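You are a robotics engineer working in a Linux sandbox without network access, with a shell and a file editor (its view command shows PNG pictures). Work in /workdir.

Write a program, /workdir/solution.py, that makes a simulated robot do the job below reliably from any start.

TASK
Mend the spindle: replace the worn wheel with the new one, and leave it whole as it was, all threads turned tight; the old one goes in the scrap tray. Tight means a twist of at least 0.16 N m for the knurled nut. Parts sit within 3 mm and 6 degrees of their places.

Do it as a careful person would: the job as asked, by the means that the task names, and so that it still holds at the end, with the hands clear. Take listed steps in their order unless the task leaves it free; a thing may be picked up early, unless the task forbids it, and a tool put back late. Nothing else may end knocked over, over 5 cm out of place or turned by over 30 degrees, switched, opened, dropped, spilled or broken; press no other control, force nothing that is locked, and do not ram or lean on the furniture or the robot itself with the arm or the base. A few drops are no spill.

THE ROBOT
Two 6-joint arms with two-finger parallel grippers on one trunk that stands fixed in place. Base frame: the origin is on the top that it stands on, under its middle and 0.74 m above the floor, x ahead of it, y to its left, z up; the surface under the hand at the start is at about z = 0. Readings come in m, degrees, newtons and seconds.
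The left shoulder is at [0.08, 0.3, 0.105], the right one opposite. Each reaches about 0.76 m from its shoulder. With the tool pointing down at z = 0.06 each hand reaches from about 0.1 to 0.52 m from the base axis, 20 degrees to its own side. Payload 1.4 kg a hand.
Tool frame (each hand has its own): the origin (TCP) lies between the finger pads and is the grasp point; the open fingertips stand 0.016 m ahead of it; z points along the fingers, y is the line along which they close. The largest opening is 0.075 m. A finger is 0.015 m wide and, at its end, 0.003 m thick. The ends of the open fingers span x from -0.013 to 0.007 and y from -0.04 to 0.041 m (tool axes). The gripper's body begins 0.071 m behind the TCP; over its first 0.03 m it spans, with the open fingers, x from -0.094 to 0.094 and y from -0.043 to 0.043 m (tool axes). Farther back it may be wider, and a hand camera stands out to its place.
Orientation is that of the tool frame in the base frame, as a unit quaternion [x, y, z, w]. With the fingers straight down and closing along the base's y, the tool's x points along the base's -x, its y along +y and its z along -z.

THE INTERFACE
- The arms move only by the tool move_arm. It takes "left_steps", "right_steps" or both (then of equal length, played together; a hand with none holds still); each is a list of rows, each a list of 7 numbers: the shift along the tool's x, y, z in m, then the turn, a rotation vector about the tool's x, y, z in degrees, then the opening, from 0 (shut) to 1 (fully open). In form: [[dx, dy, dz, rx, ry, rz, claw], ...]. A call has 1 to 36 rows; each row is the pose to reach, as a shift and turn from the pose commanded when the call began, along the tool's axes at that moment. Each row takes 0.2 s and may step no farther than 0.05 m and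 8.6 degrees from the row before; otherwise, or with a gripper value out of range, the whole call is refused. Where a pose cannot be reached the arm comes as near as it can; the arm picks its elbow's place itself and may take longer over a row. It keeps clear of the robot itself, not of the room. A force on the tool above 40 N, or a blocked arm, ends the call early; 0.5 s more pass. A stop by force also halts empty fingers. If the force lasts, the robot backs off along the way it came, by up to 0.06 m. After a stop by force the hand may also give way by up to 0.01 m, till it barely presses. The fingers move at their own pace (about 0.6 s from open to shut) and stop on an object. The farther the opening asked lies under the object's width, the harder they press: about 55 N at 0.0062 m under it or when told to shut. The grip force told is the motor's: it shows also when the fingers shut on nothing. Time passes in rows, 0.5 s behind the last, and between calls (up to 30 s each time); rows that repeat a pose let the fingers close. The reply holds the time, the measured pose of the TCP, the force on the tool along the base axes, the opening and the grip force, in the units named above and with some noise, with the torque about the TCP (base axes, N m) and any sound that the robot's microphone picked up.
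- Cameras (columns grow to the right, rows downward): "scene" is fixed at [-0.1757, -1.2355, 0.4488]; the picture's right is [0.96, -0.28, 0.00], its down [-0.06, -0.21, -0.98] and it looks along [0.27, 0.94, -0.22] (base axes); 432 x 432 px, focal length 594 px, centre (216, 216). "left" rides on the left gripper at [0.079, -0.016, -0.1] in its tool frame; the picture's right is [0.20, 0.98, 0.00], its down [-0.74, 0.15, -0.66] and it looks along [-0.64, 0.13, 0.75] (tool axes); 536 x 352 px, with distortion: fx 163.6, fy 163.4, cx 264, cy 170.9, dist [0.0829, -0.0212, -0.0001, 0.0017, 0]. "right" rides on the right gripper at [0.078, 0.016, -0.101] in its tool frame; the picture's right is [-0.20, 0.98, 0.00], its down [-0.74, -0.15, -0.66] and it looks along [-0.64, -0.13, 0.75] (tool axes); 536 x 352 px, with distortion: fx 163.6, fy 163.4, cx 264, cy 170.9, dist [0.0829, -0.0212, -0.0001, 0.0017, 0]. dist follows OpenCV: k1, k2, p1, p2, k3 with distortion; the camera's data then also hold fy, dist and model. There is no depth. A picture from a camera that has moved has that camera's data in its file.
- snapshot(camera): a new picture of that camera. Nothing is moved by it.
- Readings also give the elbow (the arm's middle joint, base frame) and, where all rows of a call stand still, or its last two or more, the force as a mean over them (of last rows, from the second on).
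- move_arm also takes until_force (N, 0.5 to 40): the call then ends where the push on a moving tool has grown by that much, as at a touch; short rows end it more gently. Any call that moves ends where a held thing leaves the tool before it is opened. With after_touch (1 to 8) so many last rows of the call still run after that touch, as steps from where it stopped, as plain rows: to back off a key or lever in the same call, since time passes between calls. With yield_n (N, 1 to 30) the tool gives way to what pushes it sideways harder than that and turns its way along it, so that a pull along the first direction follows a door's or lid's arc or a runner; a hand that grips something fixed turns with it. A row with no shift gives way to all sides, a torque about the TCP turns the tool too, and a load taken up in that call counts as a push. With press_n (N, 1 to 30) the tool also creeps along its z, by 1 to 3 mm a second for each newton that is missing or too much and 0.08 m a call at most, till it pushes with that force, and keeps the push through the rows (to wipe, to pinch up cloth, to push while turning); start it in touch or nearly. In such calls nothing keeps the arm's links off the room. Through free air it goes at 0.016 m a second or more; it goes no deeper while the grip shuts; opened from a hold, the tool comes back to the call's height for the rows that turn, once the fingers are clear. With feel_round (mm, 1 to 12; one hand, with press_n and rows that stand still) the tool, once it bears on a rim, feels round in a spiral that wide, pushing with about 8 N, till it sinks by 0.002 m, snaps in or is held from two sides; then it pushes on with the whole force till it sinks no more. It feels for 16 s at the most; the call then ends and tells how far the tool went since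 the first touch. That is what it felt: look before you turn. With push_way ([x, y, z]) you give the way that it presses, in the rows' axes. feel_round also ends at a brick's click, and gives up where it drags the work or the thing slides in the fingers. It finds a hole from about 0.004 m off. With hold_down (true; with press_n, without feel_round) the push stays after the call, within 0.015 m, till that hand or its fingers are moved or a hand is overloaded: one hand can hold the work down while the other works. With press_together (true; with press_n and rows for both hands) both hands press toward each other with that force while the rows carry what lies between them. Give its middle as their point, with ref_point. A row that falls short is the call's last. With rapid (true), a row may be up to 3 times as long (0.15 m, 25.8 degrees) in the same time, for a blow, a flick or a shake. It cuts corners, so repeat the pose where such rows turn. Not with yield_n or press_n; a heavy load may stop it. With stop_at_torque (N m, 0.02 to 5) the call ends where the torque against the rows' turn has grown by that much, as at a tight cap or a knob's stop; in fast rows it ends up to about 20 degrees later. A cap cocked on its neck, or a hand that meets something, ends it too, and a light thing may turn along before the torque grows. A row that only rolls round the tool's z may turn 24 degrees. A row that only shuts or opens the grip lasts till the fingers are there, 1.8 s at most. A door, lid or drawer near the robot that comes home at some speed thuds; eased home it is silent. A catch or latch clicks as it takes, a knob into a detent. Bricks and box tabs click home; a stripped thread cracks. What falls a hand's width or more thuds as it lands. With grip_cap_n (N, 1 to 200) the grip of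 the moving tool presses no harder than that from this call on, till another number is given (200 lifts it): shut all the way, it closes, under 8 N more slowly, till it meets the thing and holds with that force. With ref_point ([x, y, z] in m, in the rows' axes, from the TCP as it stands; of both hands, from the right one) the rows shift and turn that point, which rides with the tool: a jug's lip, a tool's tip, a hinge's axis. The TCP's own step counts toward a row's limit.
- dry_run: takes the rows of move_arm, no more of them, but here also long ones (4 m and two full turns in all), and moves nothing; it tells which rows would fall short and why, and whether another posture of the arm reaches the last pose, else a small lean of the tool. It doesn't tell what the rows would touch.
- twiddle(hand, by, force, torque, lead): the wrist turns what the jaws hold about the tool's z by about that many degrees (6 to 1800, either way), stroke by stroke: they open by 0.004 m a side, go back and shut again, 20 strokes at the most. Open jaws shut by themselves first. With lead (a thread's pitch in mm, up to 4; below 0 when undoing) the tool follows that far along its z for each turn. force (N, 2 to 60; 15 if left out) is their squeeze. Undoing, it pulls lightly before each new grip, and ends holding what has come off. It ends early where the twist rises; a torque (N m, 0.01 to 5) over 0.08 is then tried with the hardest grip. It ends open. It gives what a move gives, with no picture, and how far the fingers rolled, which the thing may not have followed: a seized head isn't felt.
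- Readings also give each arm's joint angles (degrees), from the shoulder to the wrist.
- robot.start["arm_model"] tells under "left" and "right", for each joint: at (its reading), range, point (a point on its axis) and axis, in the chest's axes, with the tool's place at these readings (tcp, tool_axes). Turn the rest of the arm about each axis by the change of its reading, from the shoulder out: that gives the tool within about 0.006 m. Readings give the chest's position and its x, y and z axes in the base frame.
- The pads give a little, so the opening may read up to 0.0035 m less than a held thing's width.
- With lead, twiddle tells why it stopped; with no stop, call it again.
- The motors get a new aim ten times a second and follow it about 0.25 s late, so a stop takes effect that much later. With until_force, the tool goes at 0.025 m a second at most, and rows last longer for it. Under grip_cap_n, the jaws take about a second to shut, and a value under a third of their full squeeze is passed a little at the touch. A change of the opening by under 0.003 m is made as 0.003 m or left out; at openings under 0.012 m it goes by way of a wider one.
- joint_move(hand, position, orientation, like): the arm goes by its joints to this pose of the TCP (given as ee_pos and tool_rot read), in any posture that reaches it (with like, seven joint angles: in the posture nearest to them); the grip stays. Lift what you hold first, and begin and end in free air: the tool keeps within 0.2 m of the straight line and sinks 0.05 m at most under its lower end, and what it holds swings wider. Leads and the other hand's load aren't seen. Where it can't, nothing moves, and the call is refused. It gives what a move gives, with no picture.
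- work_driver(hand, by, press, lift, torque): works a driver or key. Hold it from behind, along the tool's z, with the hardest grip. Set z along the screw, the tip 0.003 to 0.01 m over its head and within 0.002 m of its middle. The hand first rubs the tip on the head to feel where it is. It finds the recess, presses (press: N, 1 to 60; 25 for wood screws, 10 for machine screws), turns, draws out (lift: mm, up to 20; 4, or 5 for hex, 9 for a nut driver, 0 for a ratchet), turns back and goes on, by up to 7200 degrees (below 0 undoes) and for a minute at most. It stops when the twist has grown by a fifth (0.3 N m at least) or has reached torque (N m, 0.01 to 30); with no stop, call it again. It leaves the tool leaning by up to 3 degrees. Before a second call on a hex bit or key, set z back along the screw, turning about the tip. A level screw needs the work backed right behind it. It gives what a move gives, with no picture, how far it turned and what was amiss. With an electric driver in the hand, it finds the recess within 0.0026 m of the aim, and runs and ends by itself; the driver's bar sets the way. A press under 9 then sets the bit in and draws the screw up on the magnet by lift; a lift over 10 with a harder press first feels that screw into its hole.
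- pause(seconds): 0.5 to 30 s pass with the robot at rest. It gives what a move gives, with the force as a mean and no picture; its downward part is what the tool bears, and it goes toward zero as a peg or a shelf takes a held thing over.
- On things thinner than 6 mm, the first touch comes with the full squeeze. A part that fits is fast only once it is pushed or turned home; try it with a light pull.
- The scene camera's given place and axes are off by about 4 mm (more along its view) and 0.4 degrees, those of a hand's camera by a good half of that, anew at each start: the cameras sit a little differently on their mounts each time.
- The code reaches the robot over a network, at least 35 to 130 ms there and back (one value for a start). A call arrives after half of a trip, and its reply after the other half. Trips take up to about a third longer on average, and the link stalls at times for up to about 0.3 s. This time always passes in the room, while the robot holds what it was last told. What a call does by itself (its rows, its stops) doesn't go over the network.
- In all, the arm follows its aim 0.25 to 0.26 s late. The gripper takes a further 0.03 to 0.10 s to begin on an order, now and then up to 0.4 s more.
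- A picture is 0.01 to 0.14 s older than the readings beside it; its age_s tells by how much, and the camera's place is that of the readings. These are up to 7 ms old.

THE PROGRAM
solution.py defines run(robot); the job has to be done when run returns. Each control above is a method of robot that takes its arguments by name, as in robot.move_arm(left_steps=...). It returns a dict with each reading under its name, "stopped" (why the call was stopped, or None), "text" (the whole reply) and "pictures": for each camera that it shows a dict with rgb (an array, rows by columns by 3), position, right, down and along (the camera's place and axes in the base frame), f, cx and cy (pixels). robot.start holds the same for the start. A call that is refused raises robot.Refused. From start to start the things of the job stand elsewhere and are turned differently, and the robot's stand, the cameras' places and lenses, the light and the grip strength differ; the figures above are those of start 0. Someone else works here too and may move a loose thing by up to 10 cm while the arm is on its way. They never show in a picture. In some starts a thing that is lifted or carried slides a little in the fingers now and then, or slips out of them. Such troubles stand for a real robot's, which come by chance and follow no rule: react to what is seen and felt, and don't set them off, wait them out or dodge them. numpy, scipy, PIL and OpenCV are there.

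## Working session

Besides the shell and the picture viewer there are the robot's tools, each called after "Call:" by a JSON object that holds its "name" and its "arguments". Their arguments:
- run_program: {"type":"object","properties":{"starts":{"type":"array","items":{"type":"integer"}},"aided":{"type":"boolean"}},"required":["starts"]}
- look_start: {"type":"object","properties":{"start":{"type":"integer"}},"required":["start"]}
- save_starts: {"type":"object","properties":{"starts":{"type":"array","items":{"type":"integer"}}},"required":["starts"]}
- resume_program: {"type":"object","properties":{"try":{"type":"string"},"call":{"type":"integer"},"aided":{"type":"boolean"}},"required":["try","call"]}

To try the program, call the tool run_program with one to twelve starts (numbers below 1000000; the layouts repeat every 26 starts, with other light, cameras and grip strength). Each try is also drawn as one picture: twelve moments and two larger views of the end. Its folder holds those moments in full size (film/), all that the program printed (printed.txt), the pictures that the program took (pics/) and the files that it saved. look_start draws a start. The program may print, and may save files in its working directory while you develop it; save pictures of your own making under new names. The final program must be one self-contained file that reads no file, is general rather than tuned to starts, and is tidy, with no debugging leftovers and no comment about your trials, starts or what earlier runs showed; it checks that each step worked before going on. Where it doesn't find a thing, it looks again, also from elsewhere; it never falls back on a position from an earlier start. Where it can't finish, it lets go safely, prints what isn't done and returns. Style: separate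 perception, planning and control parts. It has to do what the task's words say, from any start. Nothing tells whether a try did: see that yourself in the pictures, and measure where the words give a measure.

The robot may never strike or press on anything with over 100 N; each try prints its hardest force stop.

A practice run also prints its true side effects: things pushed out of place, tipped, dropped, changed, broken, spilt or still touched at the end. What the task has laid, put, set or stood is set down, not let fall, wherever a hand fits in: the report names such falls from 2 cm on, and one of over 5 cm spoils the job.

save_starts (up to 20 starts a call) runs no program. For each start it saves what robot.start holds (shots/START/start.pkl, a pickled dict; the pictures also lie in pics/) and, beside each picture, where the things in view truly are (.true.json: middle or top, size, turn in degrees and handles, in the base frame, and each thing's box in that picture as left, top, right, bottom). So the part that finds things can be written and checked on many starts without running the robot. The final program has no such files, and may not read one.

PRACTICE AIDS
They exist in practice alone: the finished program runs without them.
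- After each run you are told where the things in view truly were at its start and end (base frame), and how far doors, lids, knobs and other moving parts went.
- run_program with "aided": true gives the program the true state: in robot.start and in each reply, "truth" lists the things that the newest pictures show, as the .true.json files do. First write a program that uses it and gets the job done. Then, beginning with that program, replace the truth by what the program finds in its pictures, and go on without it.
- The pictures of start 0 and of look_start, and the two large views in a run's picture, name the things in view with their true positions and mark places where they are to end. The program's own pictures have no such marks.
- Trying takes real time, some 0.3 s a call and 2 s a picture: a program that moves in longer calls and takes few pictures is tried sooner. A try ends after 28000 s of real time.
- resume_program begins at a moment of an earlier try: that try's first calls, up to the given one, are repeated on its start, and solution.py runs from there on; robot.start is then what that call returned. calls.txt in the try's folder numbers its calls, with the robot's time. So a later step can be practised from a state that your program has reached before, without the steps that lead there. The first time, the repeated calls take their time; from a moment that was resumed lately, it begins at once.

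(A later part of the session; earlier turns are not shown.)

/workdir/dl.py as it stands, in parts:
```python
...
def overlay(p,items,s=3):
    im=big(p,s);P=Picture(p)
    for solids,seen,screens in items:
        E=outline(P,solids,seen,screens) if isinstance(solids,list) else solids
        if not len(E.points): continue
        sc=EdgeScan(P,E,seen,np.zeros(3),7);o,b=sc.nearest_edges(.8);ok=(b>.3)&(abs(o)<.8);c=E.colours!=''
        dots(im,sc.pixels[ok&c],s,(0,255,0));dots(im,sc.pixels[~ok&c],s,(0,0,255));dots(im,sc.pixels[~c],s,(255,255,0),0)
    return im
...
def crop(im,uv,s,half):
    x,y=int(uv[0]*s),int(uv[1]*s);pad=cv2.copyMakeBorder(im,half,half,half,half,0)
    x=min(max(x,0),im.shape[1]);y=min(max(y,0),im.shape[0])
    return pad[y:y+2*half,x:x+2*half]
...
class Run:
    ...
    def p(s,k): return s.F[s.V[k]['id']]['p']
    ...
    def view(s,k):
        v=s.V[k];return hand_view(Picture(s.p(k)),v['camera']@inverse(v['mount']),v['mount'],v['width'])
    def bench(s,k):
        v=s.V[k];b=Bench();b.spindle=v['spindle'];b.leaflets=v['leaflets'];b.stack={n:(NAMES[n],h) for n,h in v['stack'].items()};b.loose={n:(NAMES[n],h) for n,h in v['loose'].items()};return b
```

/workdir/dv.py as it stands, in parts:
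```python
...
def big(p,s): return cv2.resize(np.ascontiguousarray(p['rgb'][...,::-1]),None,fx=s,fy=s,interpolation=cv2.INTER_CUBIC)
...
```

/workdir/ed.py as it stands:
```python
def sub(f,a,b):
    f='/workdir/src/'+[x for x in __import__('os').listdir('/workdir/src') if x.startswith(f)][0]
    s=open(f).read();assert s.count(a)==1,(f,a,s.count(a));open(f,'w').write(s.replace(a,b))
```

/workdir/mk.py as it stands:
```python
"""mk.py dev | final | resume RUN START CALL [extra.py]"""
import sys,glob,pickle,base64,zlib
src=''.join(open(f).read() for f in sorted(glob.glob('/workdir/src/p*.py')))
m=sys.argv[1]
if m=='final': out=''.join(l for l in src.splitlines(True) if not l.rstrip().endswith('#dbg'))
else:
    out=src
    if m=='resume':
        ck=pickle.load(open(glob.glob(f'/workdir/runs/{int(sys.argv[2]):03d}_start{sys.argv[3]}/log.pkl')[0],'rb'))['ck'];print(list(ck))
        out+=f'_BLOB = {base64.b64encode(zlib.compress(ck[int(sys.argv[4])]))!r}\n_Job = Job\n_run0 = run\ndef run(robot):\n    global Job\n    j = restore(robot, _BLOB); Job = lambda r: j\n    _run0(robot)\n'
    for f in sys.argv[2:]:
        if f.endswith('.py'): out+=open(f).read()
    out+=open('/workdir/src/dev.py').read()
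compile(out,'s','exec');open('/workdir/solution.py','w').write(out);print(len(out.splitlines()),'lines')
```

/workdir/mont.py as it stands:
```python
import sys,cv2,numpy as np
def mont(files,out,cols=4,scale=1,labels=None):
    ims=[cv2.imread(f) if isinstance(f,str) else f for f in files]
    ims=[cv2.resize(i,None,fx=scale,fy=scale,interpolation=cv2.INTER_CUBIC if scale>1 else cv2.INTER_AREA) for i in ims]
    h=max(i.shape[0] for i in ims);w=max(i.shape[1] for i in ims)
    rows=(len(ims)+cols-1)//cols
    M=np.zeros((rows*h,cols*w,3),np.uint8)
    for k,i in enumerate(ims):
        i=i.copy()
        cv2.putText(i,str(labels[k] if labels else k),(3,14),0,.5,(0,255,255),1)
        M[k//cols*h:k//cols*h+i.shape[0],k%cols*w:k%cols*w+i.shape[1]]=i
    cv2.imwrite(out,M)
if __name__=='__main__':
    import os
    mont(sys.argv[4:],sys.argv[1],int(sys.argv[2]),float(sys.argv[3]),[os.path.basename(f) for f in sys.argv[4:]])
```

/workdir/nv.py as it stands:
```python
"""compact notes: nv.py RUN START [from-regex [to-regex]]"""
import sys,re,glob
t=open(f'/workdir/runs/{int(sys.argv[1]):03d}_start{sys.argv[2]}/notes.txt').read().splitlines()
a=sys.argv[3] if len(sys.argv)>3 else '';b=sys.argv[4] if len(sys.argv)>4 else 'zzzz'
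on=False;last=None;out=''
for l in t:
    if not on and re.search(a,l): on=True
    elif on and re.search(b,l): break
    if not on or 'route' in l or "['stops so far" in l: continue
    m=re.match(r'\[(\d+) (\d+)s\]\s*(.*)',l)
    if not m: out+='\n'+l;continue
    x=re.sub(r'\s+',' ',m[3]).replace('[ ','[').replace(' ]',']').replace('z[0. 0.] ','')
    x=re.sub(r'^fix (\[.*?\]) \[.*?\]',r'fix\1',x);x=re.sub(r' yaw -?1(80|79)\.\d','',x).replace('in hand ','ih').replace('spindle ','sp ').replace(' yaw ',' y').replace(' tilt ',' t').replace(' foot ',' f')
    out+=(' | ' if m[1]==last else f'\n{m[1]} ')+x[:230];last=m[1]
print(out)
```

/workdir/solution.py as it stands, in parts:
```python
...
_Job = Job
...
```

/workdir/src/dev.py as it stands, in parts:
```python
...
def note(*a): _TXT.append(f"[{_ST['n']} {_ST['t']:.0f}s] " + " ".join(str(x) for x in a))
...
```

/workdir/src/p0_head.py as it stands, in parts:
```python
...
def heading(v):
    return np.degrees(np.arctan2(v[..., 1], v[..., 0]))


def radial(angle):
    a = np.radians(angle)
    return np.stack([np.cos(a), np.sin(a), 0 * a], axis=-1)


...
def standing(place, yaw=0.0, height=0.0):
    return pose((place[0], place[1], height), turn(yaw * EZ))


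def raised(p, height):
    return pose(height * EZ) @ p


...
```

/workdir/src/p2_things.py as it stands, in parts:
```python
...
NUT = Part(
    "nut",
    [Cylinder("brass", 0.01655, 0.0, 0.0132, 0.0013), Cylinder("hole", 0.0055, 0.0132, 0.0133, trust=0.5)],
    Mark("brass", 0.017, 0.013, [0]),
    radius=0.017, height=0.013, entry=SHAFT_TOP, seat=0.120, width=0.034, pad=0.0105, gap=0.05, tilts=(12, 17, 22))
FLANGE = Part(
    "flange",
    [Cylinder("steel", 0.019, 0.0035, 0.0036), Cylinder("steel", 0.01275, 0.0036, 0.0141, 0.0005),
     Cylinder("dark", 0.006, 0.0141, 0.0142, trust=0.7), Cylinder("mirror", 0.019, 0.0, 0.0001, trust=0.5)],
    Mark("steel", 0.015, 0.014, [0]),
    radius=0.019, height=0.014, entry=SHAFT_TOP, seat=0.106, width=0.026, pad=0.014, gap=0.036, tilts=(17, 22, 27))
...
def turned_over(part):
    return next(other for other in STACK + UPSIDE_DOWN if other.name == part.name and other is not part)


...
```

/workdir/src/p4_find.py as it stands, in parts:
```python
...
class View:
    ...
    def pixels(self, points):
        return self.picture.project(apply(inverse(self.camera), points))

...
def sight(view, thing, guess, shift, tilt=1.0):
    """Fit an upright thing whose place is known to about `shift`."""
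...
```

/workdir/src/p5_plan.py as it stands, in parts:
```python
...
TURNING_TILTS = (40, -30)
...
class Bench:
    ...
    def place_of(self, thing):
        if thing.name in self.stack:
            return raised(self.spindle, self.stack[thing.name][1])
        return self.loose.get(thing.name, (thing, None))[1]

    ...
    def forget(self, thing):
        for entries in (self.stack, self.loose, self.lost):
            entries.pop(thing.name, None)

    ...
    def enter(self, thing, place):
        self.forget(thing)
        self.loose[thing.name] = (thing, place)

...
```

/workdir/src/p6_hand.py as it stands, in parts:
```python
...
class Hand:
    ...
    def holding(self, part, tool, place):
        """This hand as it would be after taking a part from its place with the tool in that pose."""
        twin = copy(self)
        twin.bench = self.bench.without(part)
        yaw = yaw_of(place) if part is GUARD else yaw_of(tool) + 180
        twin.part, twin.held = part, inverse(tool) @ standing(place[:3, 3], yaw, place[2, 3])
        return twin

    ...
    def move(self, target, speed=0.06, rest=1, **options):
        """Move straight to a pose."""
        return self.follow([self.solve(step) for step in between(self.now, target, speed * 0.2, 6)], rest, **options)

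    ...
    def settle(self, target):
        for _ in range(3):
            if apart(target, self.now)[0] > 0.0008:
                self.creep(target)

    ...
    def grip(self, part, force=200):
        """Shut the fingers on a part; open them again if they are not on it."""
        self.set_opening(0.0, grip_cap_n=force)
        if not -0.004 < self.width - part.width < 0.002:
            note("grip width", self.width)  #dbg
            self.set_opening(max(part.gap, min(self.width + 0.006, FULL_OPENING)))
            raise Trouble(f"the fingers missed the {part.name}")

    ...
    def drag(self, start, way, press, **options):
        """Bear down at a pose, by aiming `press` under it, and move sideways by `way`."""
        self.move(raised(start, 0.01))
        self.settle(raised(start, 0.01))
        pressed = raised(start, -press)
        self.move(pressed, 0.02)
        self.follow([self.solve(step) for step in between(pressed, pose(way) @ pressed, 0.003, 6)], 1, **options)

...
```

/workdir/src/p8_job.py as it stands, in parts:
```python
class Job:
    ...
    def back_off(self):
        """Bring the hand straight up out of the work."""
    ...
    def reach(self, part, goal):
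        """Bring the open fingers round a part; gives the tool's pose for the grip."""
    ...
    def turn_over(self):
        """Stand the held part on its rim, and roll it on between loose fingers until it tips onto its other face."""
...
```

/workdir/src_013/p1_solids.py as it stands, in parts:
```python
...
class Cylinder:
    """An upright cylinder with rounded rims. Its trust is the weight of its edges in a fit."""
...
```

```bash
cd /workdir && python3 nv.py 21 47 | grep -E "TEST|ROLL|find|DRAW|took|Err" | cut -c1-260 | tail -12; OMP_NUM_THREADS=1 python3 - <<'E'
from dl import *
R=Run(21,47)
for e in R.L['log'][13:22]:
    r=e['r']
    if 'left_ee_pos' in r: print(e['n'],r['left_ee_pos'],r['left_wrist_force'],r['left_width'],r['left_gripper_force'],e['kw'].get('grip_cap_n'))
ims=[];U=turned_over(FLANGE);raw=[]
for k in (20,23,25,27):
    v=R.view(k);s=sight(v,U,standing((.450,.247)),.006);uv=v.pixels(np.array((.45,.247+.02*(k==20),.01)));ims.append(crop(overlay(R.p(k),[(U.solids,s.seen,v.screens)],5),uv,5,200));raw.append(crop(big(R.p(k),5),uv,5,200))
cv2.imwrite('v/a.png',np.vstack([np.hstack(raw),np.hstack(ims)]))
E
```

```text
20 ROLLED 0.0248 [441.3 250.8 27.5] z[-0. 39.] y89.1 [-1.5, 3.1, 3.1] T[0.442, 0.27] f-0.003 y-153 t83
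23 look at flange [446.7 247.4 2.9] y-0.0 [(1.0, 88), (0.63, 76)] T[0.448, 0.25] f0.0 y123 t180 | TEST right it | STEP flange table
147 look at flange [448.9 246.5 1.8] y0.8 [(0.73, 66), (0.25, 27)] T[0.448, 0.25] f0.0 y123 t180 | find flange [('[438.1 247.1 7.3] z[46.7 -2.7] y10.4', 1.0, 77, 'UD'), ('[439.1 247.1 6.8] z[47. -2.7] y9.8', 0.97, 74, 'UD')] T[0.448, 0.25] f0.0 y123 t180
149 look at flange [447.2 247.3 1.5] y10.4 [(0.8, 62), (0.53, 54)] T[0.448, 0.25] f0.0 y123 t180 | find flange [('[447.2 247.3 1.5] y-0.0', 0.8, 62, 'UD'), ('[447.2 247.3 1.5] y10.4', 0.8, 62, 'UD')] T[0.448, 0.25] f0.0 y123 t180 | DRAW left [444. 247.9 31.2] 
157 find flange [('[447. 248.1 2.1] y-0.0', 0.74, 73, 'UD')] T[0.449, 0.25] f0.0 y125 t180
166 ih[(0.54, 26)] | took left 0.0367 [6.9 -0.3 18.6] z[-36.8 -0.] T[0.445, 0.25] f0.033 y125 t179
175 ROLLED 0.0374 [441.6 248.6 28.7] z[0.5 24.3] y89.0 [-0.9, 2.4, -0.5] T[0.443, 0.261] f-0.011 y30 t115
179 TR the flange could not be brought to the table | TEST nut | STEP nut table
188 ih[(0.97, 77)] | took right 0.0326 [-9.2 -0.3 21.8] z[28.7 0.] T[0.316, -0.365] f0.034 y88 t180
197 ROLLED 0.0326 [275.1 -356.9 16.6] z[40. -14.4] y160.4 [0.6, -0.5, 1.2] T[0.294, -0.355] f-0.003 y28 t21
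208 ih[(0.96, 64)] | took right 0.032 [0.7 0.1 18.] z[-11.9 0.] T[0.288, -0.354] f0.036 y26 t1
220 look at nut [309. -370.2 -0.] y-20.0 [(0.94, 80)] T[0.317, -0.363] f0.0 y26 t0 | TEST make flange UD
14 [0.438, 0.2691, 0.0237] [-1.3, 0.9, -0.6] 0.0245 53.0 None
15 [0.4382, 0.2686, 0.0242] [0.1, 0.6, -0.8] 0.0245 52.8 None
16 [0.4404, 0.2674, 0.0253] [-1.2, 1.0, -0.5] 0.0245 53.4 None
17 [0.4404, 0.2675, 0.0253] [-0.9, 0.8, -0.5] 0.0245 53.0 None
18 [0.4399, 0.268, 0.02] [-2.2, 0.9, 4.5] 0.0245 53.1 None
19 [0.4396, 0.255, 0.0194] [-1.5, 3.1, 3.1] 0.0248 5.9 2
21 [0.4394, 0.2512, 0.0185] [0.8, 1.9, 4.0] 0.036 0.0 None
```

View /workdir/v/a.png

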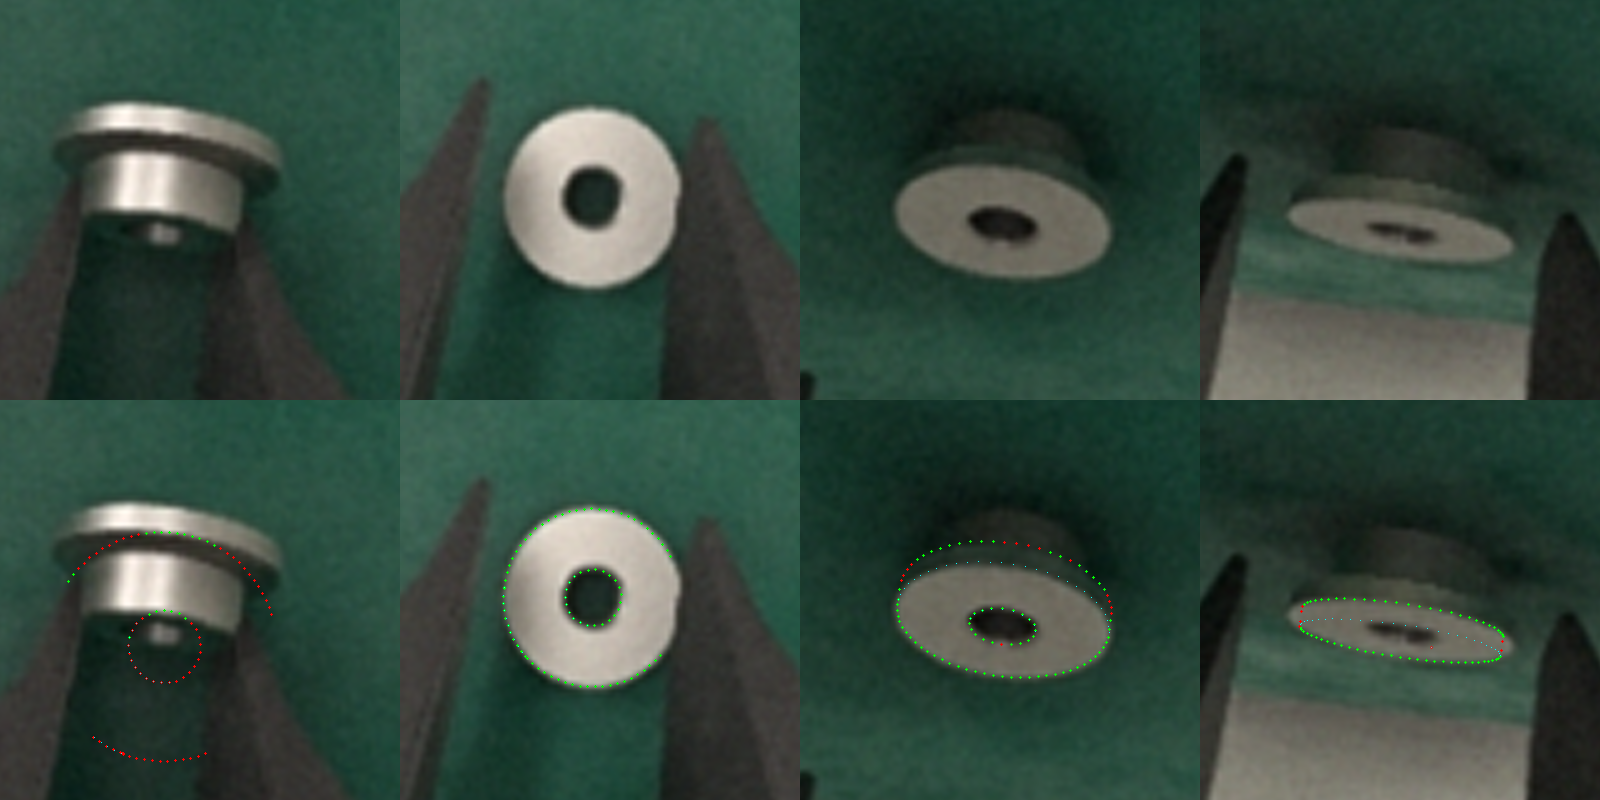

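```bash
cd /workdir && cat > e.py <<'E'
from ed import sub
sub('p2','Cylinder("steel", 0.019, 0.0105, 0.014)','Cylinder("steel", 0.019, 0.0139, 0.014)')
sub('p5','TURNING_TILTS = (40, -30)','TURNING_TILTS = (-32, 38)')
sub('p8','0.026 * radial(heading(spot[:3, 2])), 0.012, grip_cap_n=2','DRAW * radial(heading(spot[:3, 2])), grip_cap_n=1.5')
sub('p8','hand.drag(tool, way, 0.014)','hand.drag(tool, way)')
sub('p6','''    def drag(self, start, way, press, **options):
        """Bear down at a pose, by aiming `press` under it, and move sideways by `way`."""''','''    def drag(self, start, way, **options):
        """Bear down lightly at a pose, by aiming under it, and move sideways by `way`."""''')
sub('p6','raised(start, -press)','raised(start, -0.014)')
E
python3 e.py
cat > x_flip.py <<'E'
def _one(s):
    global TURNING_TILTS
    def safe(f, *a):
        try: f(*a)
        except Trouble as t: note("TR", t); s.back_off()
    def spoil():
        tool = s.reach(FLANGE, "rim"); h = s.hand; pl = s.bench.place_of(FLANGE); h.settle(tool); h.grip(FLANGE)
        h.held = h.holding(FLANGE, tool, pl).held; h.part = FLANGE; s.bench.forget(FLANGE); h.move(raised(h.now, .04))
        s.turn_over()
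    _bg = best_grasp
    for t in (-32, 38):
        globals()["best_grasp"] = lambda hands, bench, part, goal, tilts, least: _bg(hands, bench, part, goal, (t,) if goal == "rim" else tilts, least)
        note("TEST right it", t)
        safe(s.bring, FLANGE, "table")
        note("TEST nut")
        s.bench.enter(turned_over(NUT), s.bench.place_of(NUT))
        safe(s.bring, NUT, "table")
        note("TEST make flange UD")
        if t < 0: safe(spoil)
_Job.mend = _one
E
python3 mk.py resume 21 47 23 x_flip.py; sed -n 219,222p runs/021_start47/calls.txt
```

```text
[23, 35, 45, 57, 67, 79, 89, 101, 111, 123, 133, 145, 179, 200]
2094 lines
219 435.6 s move_arm
220 437.4 s move_arm
221 437.6 s snapshot
222 443.6 s move_arm
```

Call:
{"name": "resume_program", "arguments": {"try": "021_start47", "call": 221, "aided": true}}

```text
start 47: the program ran to its end; ended at 726 s after 168 calls; force stops 0; side effects: none; picture: runs/022_start47/film.png
truly, at the start (base frame, m): new wheel middle [0.178, -0.221, 0.016], turned 87.0 degrees; wheel flange middle [0.2, -0.07, 0.113], turned -90.0 degrees; wheel guard middle [0.2, -0.07, 0.117], turned -90.0 degrees; worn wheel middle [0.2, -0.07, 0.09], turned -90.0 degrees; scrap top [0.217, 0.181, 0.004], turned -119.0 degrees; leaflet middle [0.46, -0.167, 0.133], turned -74.0 degrees; scrap tray middle [0.217, 0.181, 0.015], turned -119.0 degrees; lid knob middle [0.15, 0.52, 0.01], turned -90.0 degrees; guide pillar middle [0.099, -0.595, 0.053], turned -90.0 degrees; die spring middle [0.245, -0.665, 0.015], turned -90.0 degrees; die bush middle [0.18, -0.65, 0.011], turned -90.0 degrees; guide pillar middle [0.051, -0.595, 0.053], turned -90.0 degrees; tumbler lid middle [0.22, 0.665, 0.011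], turned -90.0 degrees; bowl nut middle [0.035, 0.52, 0.014], turned -90.0 degrees
truly, at the end (base frame, m): new wheel middle [0.178, -0.221, 0.016], turned 87.0 degrees; wheel flange middle [0.438, 0.284, 0.007], turned 139.0 degrees; wheel guard middle [0.247, -0.473, 0.053], turned 161.0 degrees; knurled nut middle [0.317, -0.362, 0.007], turned 156.0 degrees; worn wheel middle [0.2, -0.07, 0.09], turned -88.0 degrees; scrap top [0.217, 0.181, 0.004], turned -119.0 degrees; lid knob middle [0.15, 0.52, 0.01], turned -90.0 degrees; guide pillar middle [0.099, -0.595, 0.053], turned -90.0 degrees; bowl nut middle [0.035, 0.52, 0.014], turned -90.0 degrees; guide pillar middle [0.051, -0.595, 0.053], turned -90.0 degrees; punch middle [0.099, -0.64, 0.034], turned -90.0 degrees; thick washer middle [0.035, 0.585, 0.017], turned -90.0 degrees; die bush middle [0.18, -0.65, 0.011], turned -90.0 degrees; tumbler lid middle [0.22, 0.665, 0.011], turned -90.0 degrees; die spring middle [0.245, -0.665, 0.015], turned -90.0 degrees; coil spring middle [0.035, 0.63, 0.027], turned -90.0 degrees
Trouble: the flange does not lie as it did.
Trouble: the flange does not lie as it did.
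Trouble: the flange does not lie as it did.
Trouble: the flange does not lie as it did.
Trouble: the flange does not lie as it did.
The new wheel is on, the nut is tight, the guard is back and the worn wheel lies in the scrap tray.
```

```bash
cd /workdir && python3 nv.py 22 47 | grep -E "TEST|ROLL|TR|find|DRAW|took|Err|STOP" | cut -c1-220 | head -40
```

```text
0 TEST right it -32 | STEP flange table
2 look at flange [443.7 245.8 5.4] y0.0 [(1.0, 93), (0.85, 138)]  | TROUBLE the flange does not lie as it did
5 look at flange [446.6 246.2 1.3] y0.0 [(0.55, 59), (1.0, 85)]  | TROUBLE the flange does not lie as it did
10 look at flange [444.9 246. 8.2] y0.0 [(0.67, 98), (0.67, 116)]  | find flange [('[444.9 246. 8.2] y0.0', 0.67, 117, ''), ('[444.9 246. 8.2] y0.0', 0.67, 116, '')]  | TROUBLE the flange does not lie as it did
13 look at flange [446.3 245.9 1.3] y0.0 [(0.53, 55), (0.98, 83)]  | TROUBLE the flange does not lie as it did | STEP flange table
17 look at flange [444.9 245.8 8.2] y0.1 [(0.67, 99), (0.65, 112)]  | find flange [('[444.5 245.7 1.5] z[1.5 0.8] y-1.3', 0.74, 103, 'UD'), ('[444.9 245.8 8.2] y0.1', 0.65, 112, '')] 
23 ih[(0.59, 73)] | took left 0.0371 [-7. -0.8 20.] z[30.4 0.] T[0.445, 0.248] f0.033 y110 t179
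32 ROLLED 0.0377 [393.9 289.1 17.7] z[42.2 -6.9] y170.1 [2.6, -0.6, -0.5] T[0.403, 0.288] f-0.003 y135 t28
43 ih[(0.89, 84)] | took left 0.0245 [4.1 -0.7 22.] z[-16.8 0.] T[0.397, 0.289] f0.032 y138 t2
54 look at flange [438.5 282.3 1.8] y0.4 [(0.81, 88), (0.58, 33)] T[0.438, 0.285] f0.0 y138 t0 | TEST nut | STEP nut table
64 ih[(0.92, 72)] | took right 0.0326 [-9.5 -0.3 21.4] z[30.4 0.] T[0.316, -0.365] f0.035 y88 t180
73 ROLLED 0.0326 [263.5 -352.8 16.7] z[40.5 -14.6] y160.0 [1.8, -0.7, 1.0] T[0.281, -0.351] f-0.003 y29 t26
86 ih[(0.82, 41)] | took right 0.032 [7.3 0.1 16.] z[-38.3 0.] T[0.273, -0.349] f0.036 y26 t0
97 look at nut [314.7 -369.8 0.2] y-20.1 [(0.97, 82)] T[0.322, -0.363] f0.0 y86 t0 | TEST make flange UD
102 look at flange [435.7 280.7 -4.7] y0.4 [(0.76, 106), (0.92, 85)] T[0.438, 0.285] f0.0 y138 t0 | TR the flange does not lie as it did
103 TEST right it 38 | STEP flange table
105 look at flange [439.2 281.5 2.] y0.4 [(0.48, 52), (0.94, 109)] T[0.438, 0.285] f0.0 y138 t0 | TROUBLE the flange does not lie as it did
114 ih[(0.9, 86)] | took left 0.0245 [4. -0.7 22.] z[-16.8 0.] T[0.436, 0.285] f0.032 y139 t1
124 look at flange [438.2 281.8 1.9] y0.3 [(0.84, 95), (0.57, 32)] T[0.438, 0.284] f0.0 y139 t0 | TEST nut | STEP nut table
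133 ih[(0.84, 53)] | took right 0.0316 [8.9 -0. 22.8] z[-35.3 -0.] T[0.316, -0.363] f0.031 y86 t4
142 ROLLED 0.0323 [308.6 -319. 19.8] z[0.1 -35.2] y-89.3 [-0.6, -1.5, 0.7] T[0.316, -0.325] f-0.003 y170 t138
155 ih[(0.96, 64)] | took right 0.0326 [0.5 0.1 17.9] z[-11.9 0.] T[0.312, -0.316] f0.035 y166 t179
166 look at nut [309.2 -369.3 -0.3] y-19.7 [(0.96, 82)] T[0.317, -0.362] f0.0 y156 t180 | TEST make flange UD
```

```bash
cd /workdir && ls && wc -l src/*.py && cat mk.py
```

```text
Q.pkl
a1.py
a2.py
a3.py
a4.py
a5.py
a6.py
a7.py
ckfix.py
d1.py
d2.py
d3.py
d4.py
dl.py
dm.py
dq.py
dv.py
e.py
ed.py
f1.py
f2.py
f3.py
f4.py
g1.py
g2.py
g3.py
g4.py
g5.py
gv.pkl
h1.py
h2.py
hs.pkl
hv_gua.pkl
kin.py
mk.py
mont.py
nv.py
o1
o2
pics
rs.py
runs
seg.pkl
seg2.pkl
shots
sim.py
simall.sh
sl.py
solution.py
src
src_007
src_011
src_013
start0
t1.py
t10.py
t11.py
t2.py
t3.py
t4.py
t5.py
t6.py
t7.py
t8.py
t9.py
tab.py
v
x_drag.py
x_dry.py
x_flip.py
x_one.py
x_torque.py
    39 src/base0.py
    60 src/dev.py
    13 src/e1.py
    31 src/e2.py
     9 src/e3.py
    18 src/e4.py
   105 src/p0_head.py
   109 src/p1_solids.py
   148 src/p2_things.py
   231 src/p3_vision.py
   247 src/p4_find.py
   421 src/p5_plan.py
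   231 src/p6_hand.py
   172 src/p7_lookout.py
   343 src/p8_job.py
    77 src/x1.py
  2254 total
"""mk.py dev | final | resume RUN START CALL [extra.py]"""
import sys,glob,pickle,base64,zlib
src=''.join(open(f).read() for f in sorted(glob.glob('/workdir/src/p*.py')))
m=sys.argv[1]
if m=='final': out=''.join(l for l in src.splitlines(True) if not l.rstrip().endswith('#dbg'))
else:
    out=src
    if m=='resume':
        ck=pickle.load(open(glob.glob(f'/workdir/runs/{int(sys.argv[2]):03d}_start{sys.argv[3]}/log.pkl')[0],'rb'))['ck'];print(list(ck))
        out+=f'_BLOB = {base64.b64encode(zlib.compress(ck[int(sys.argv[4])]))!r}\n_Job = Job\n_run0 = run\ndef run(robot):\n    global Job\n    j = restore(robot, _BLOB); Job = lambda r: j\n    _run0(robot)\n'
    for f in sys.argv[2:]:
        if f.endswith('.py'): out+=open(f).read()
    out+=open('/workdir/src/dev.py').read()
compile(out,'s','exec');open('/workdir/solution.py','w').write(out);print(len(out.splitlines()),'lines')
```

```bash
cd /workdir && cat src/p7_lookout.py
```

```text
class Lookout:
    """Takes the pictures and keeps the bench up to date with them."""

    # Postures for looking round: the heading toward the other arm, the reach, the height and the tilt.
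    POSTS = ((-45, 0.2, 0.23, 20), (0, 0.2, 0.23, 20), (30, 0.17, 0.205, 14), (75, 0.18, 0.24, 22),
             (55, 0.2, 0.3, 36))
    MORE_POSTS = ((-85, 0.18, 0.24, 22), (-25, 0.17, 0.205, 14), (60, 0.17, 0.205, 14), (110, 0.18, 0.24, 22))

    def __init__(self, robot, hands, bench):
        self.robot, self.hands, self.bench = robot, hands, bench

    def tour(self, hand, posts):
        """Bring the hand to each of the postures that it can get to."""
        hand.other.rest()
        for azimuth, *posture in posts:
            joints = hand.arm.posture(-azimuth * hand.outward, *posture)
            if hand.slack(joints) > -4:
                with suppress(NoWay):
                    hand.travel(joints)
                    yield hand

    def survey(self):
        """Find the things of the job, and calibrate the cameras and the arms on the way."""
        bench, shots, frames = self.bench, [], []
        for hand in self.hands:
            hand.move(pose(hand.now[:3, 3] * [1, 1, 0] + [-0.02, 0, 0.22], tool_axes(hand.joints[0], 25)), 0.15)
        for posts in (self.POSTS, self.MORE_POSTS):
            for hand in self.hands:
                own = [(hand.look().picture, hand.told.joints(hand.read)) for _ in self.tour(hand, posts)]
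                shots += [(hand, *shot) for shot in own]
                hand.mount = find_mount([picture for picture, _ in own], hand.mount)
                hand.bearings = find_bearings(own, hand.told, hand.mount)
                if hand.bearings:
                    frames.append(calibrate(hand.told, hand.bearings)[0])
                    note("survey", hand.side, hand.mount[:3, 3], len(hand.bearings), fmt(frames[-1]))  #dbg
            if frames:
                break
        else:
            raise Trouble("the spindle was not found")
        middle = np.mean(frames, axis=0)
        bench.spindle = standing(middle[:3, 3], yaw_of(middle))
        for hand in self.hands:
            if hand.bearings:
                hand.recalibrate()
                note("  arm", hand.arm.base, hand.offset.round(1))  #dbg
        views = [hand_view(picture, hand.arm.tool(readings + hand.offset), hand.mount, FULL_OPENING)
                 for hand, picture, readings in shots]
        bench.leaflets = find_leaflets(views, bench.spindle)
        bench.bare = np.any([bare_table(view) for view in views], axis=0)
        note("spindle", fmt(bench.spindle), tru("guard"), "leaflets", [fmt(l) for l in bench.leaflets], tru("leaflet"))  #dbg
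        views.append(self.scene_view())
        for thing in (TRAY, NEW_WHEEL):
            if not self.find(thing, views):
                self.seek(thing)

    def scene_view(self):
        picture = Picture(self.robot.snapshot(camera="scene")["pictures"]["scene"])
        return View(picture, picture.given)

    def find(self, thing, views, region=None, known=()):
        """Enter where the views show a loose thing, given the sightings `known`. False if they don't show it."""
        def sightings(method, things):
            return [sighting for view, face, (floor, cells) in product(views, things, floors)
                    for sighting in method(view, face, cells, floor)
                    if abs(floor - floor_at(bench, sighting.place)) < 0.015]

        bench = self.bench
        region = around(bench.spindle[:3, 3], WORK_RADIUS) if region is None else region
        floors = ((0.0, region), (HOUSING_TOP, region & around(bench.spindle[:3, 3], 0.09)))
        views = [view.behind(bench.things(thing)) for view in views]
        found = [*known, *sightings(search, faces(thing))]
        if is_round(thing) and all(sighting.support < CERTAIN for sighting in found):
            found += sightings(search_fallen, [thing])
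        if found:
            bench.enter(*max(found, key=likelihood)[:2])
        note("  find", thing.name, [(fmt(s.place), round(s.support, 2), s.count, "UD" * (s.thing[-1] is True)) for s in sorted(found, key=likelihood)[::-1][:2]], tru(thing.name))  #dbg
        return bool(found)

    def seek(self, thing):
        """Look for a thing: on the spindle if a hand is there, near where it was lost, and then all round."""
        bench = self.bench
        point = bench.lost.get(thing.name, bench.spindle[:3, 3])
        hands = sorted(self.hands, key=lambda hand: hand.arm.distance_to(point))
        for hand in hands:
            if thing is not TRAY and bench.from_shaft(hand.now) < 0.05:
                with suppress(Trouble):
                    self.height_on_spindle(hand, thing)
                    return
        rounds = [(hand, self.posts_near(hand, point)) for hand in hands if hand.arm.distance_to(point) < 0.5]
        for hand, posts in rounds + [(hand, sorted(self.POSTS + self.MORE_POSTS)) for hand in hands]:
            for _ in self.tour(hand, posts):
                if self.find(thing, [self.look(hand)], around(point, 0.25) | around(bench.spindle[:3, 3], WORK_RADIUS)):
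                    return
        if not self.find(thing, [self.scene_view()]):
            raise Trouble(f"the {thing.name} was not found")

    @staticmethod
    def posts_near(hand, point):
        azimuth = -hand.outward * hand.arm.heading_to(point)
        reaches = np.clip(hand.arm.distance_to(point) - np.array([0.05, 0.12, 0.12]), 0.16, 0.35)
        return [(azimuth + aside, reach, 0.195, np.interp(reach, (0.16, 0.35), (13, 27)))
                for aside, reach in zip((0, -20, 20), reaches)]

    def miss(self, thing, view):
        """A loose thing is not where it was. One that isn't round needs a look of its own, even if it shows."""
        bench = self.bench
        if not self.find(thing, [view], around(bench.place_of(thing)[:3, 3], 0.16)) or not is_round(thing):
            bench.lost[thing.name] = bench.place_of(thing)[:3, 3]

    def look(self, hand):
        """Take a picture; note how the held part sits, and which loose things have been moved."""
        view = hand.look()
        if hand.part is not None:
            held = find_in_hand(view, hand.part, hand.mount, hand.held)
            if held is not None:
                if apart(held, hand.held)[0] > 0.0025 or apart(held, hand.held)[1] > 3: note("SLID", fmt(hand.held), "->", fmt(held))  #dbg
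                hand.held = held
            view = view.behind([(hand.part.solids, hand.load)])
        for thing, place in list(self.bench.loose.values()):
            if is_gone(view.behind(self.bench.things(thing)), thing, place):
                self.miss(thing, view)
        return view

    def look_at_spindle(self, hand, without=None):
        """Take a picture and correct the hand's pose by where the spindle shows."""
        stack = [(part, height) for part, height in self.bench.stack.values() if part is not without]
        for _ in range(2):
            view = self.look(hand)
            hidden = view.behind([(without.solids, self.bench.place_of(without))] if without else [])
            seen = find_spindle_again(hidden, self.bench.spindle, stack, hand.now)
            if seen is not None:
                was = hand.now  #dbg
                hand.anchor(seen)
                note("  fix", ((hand.now - was)[:3, 3] * 1e3).round(1), turn_of(hand.now @ inverse(was)).round(1), *(("load", fmt(inverse(self.bench.spindle) @ hand.load), "held", fmt(hand.held), tru(hand.part.name)) if hand.part else ()))  #dbg
                return View(view.picture, hand.now @ hand.mount, view.screens)
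        raise Trouble("the spindle could not be made out")

    def look_at(self, hand, thing):
        """The place of a loose thing that should be near the hand."""
        bench, place = self.bench, self.bench.place_of(thing)
        view = self.look(hand)
        guess = standing(place[:3, 3], yaw_of(place), floor_at(bench, place) if thing is not TRAY else 0.0)
        sightings = [sight(view.behind(bench.things(thing)), face, guess, 0.006) for face in faces(thing)]
        best = max(sightings, key=likelihood)
        note("  look at", thing.name, fmt(best.place), [(round(s.support, 2), s.count) for s in sightings], tru(thing.name))  #dbg
        if convincing(best, CERTAIN if is_round(thing) else FAIR) and not is_tipped(place):
            bench.enter(best.thing, best.place)
        elif is_round(thing) and convincing(best, WEAK if apart(best.place, guess)[0] < 0.006 else FAIR):
            self.find(thing, [view], around(place[:3, 3], 0.05), [best])
        else:
            self.miss(thing, view)
        if thing.name in bench.lost or bench.as_it_lies(thing) is not thing:
            raise Trouble(f"the {thing.name} does not lie as it did")
        return bench.place_of(thing)

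    def height_on_spindle(self, hand, part):
        """How high the foot of a part that should be on the spindle is."""
        bench = self.bench
        if part.name not in bench.stack:
            bench.enter_on_spindle(part, part.seat)
        with suppress(Trouble):
            view = self.look_at_spindle(hand, without=part)
            for heights in ([bench.stack[part.name][1]], np.arange(part.seat, part.entry + 0.005, 0.005)):
                place = find_on_spindle(view, part, bench.spindle, heights)
                if place is not None:
                    bench.enter_on_spindle(part, max(place[2, 3], part.seat))
                    return bench.stack[part.name][1]
        bench.forget(part)
        bench.lost[part.name] = bench.spindle[:3, 3]
        raise Trouble(f"the {part.name} is not on the spindle")
```

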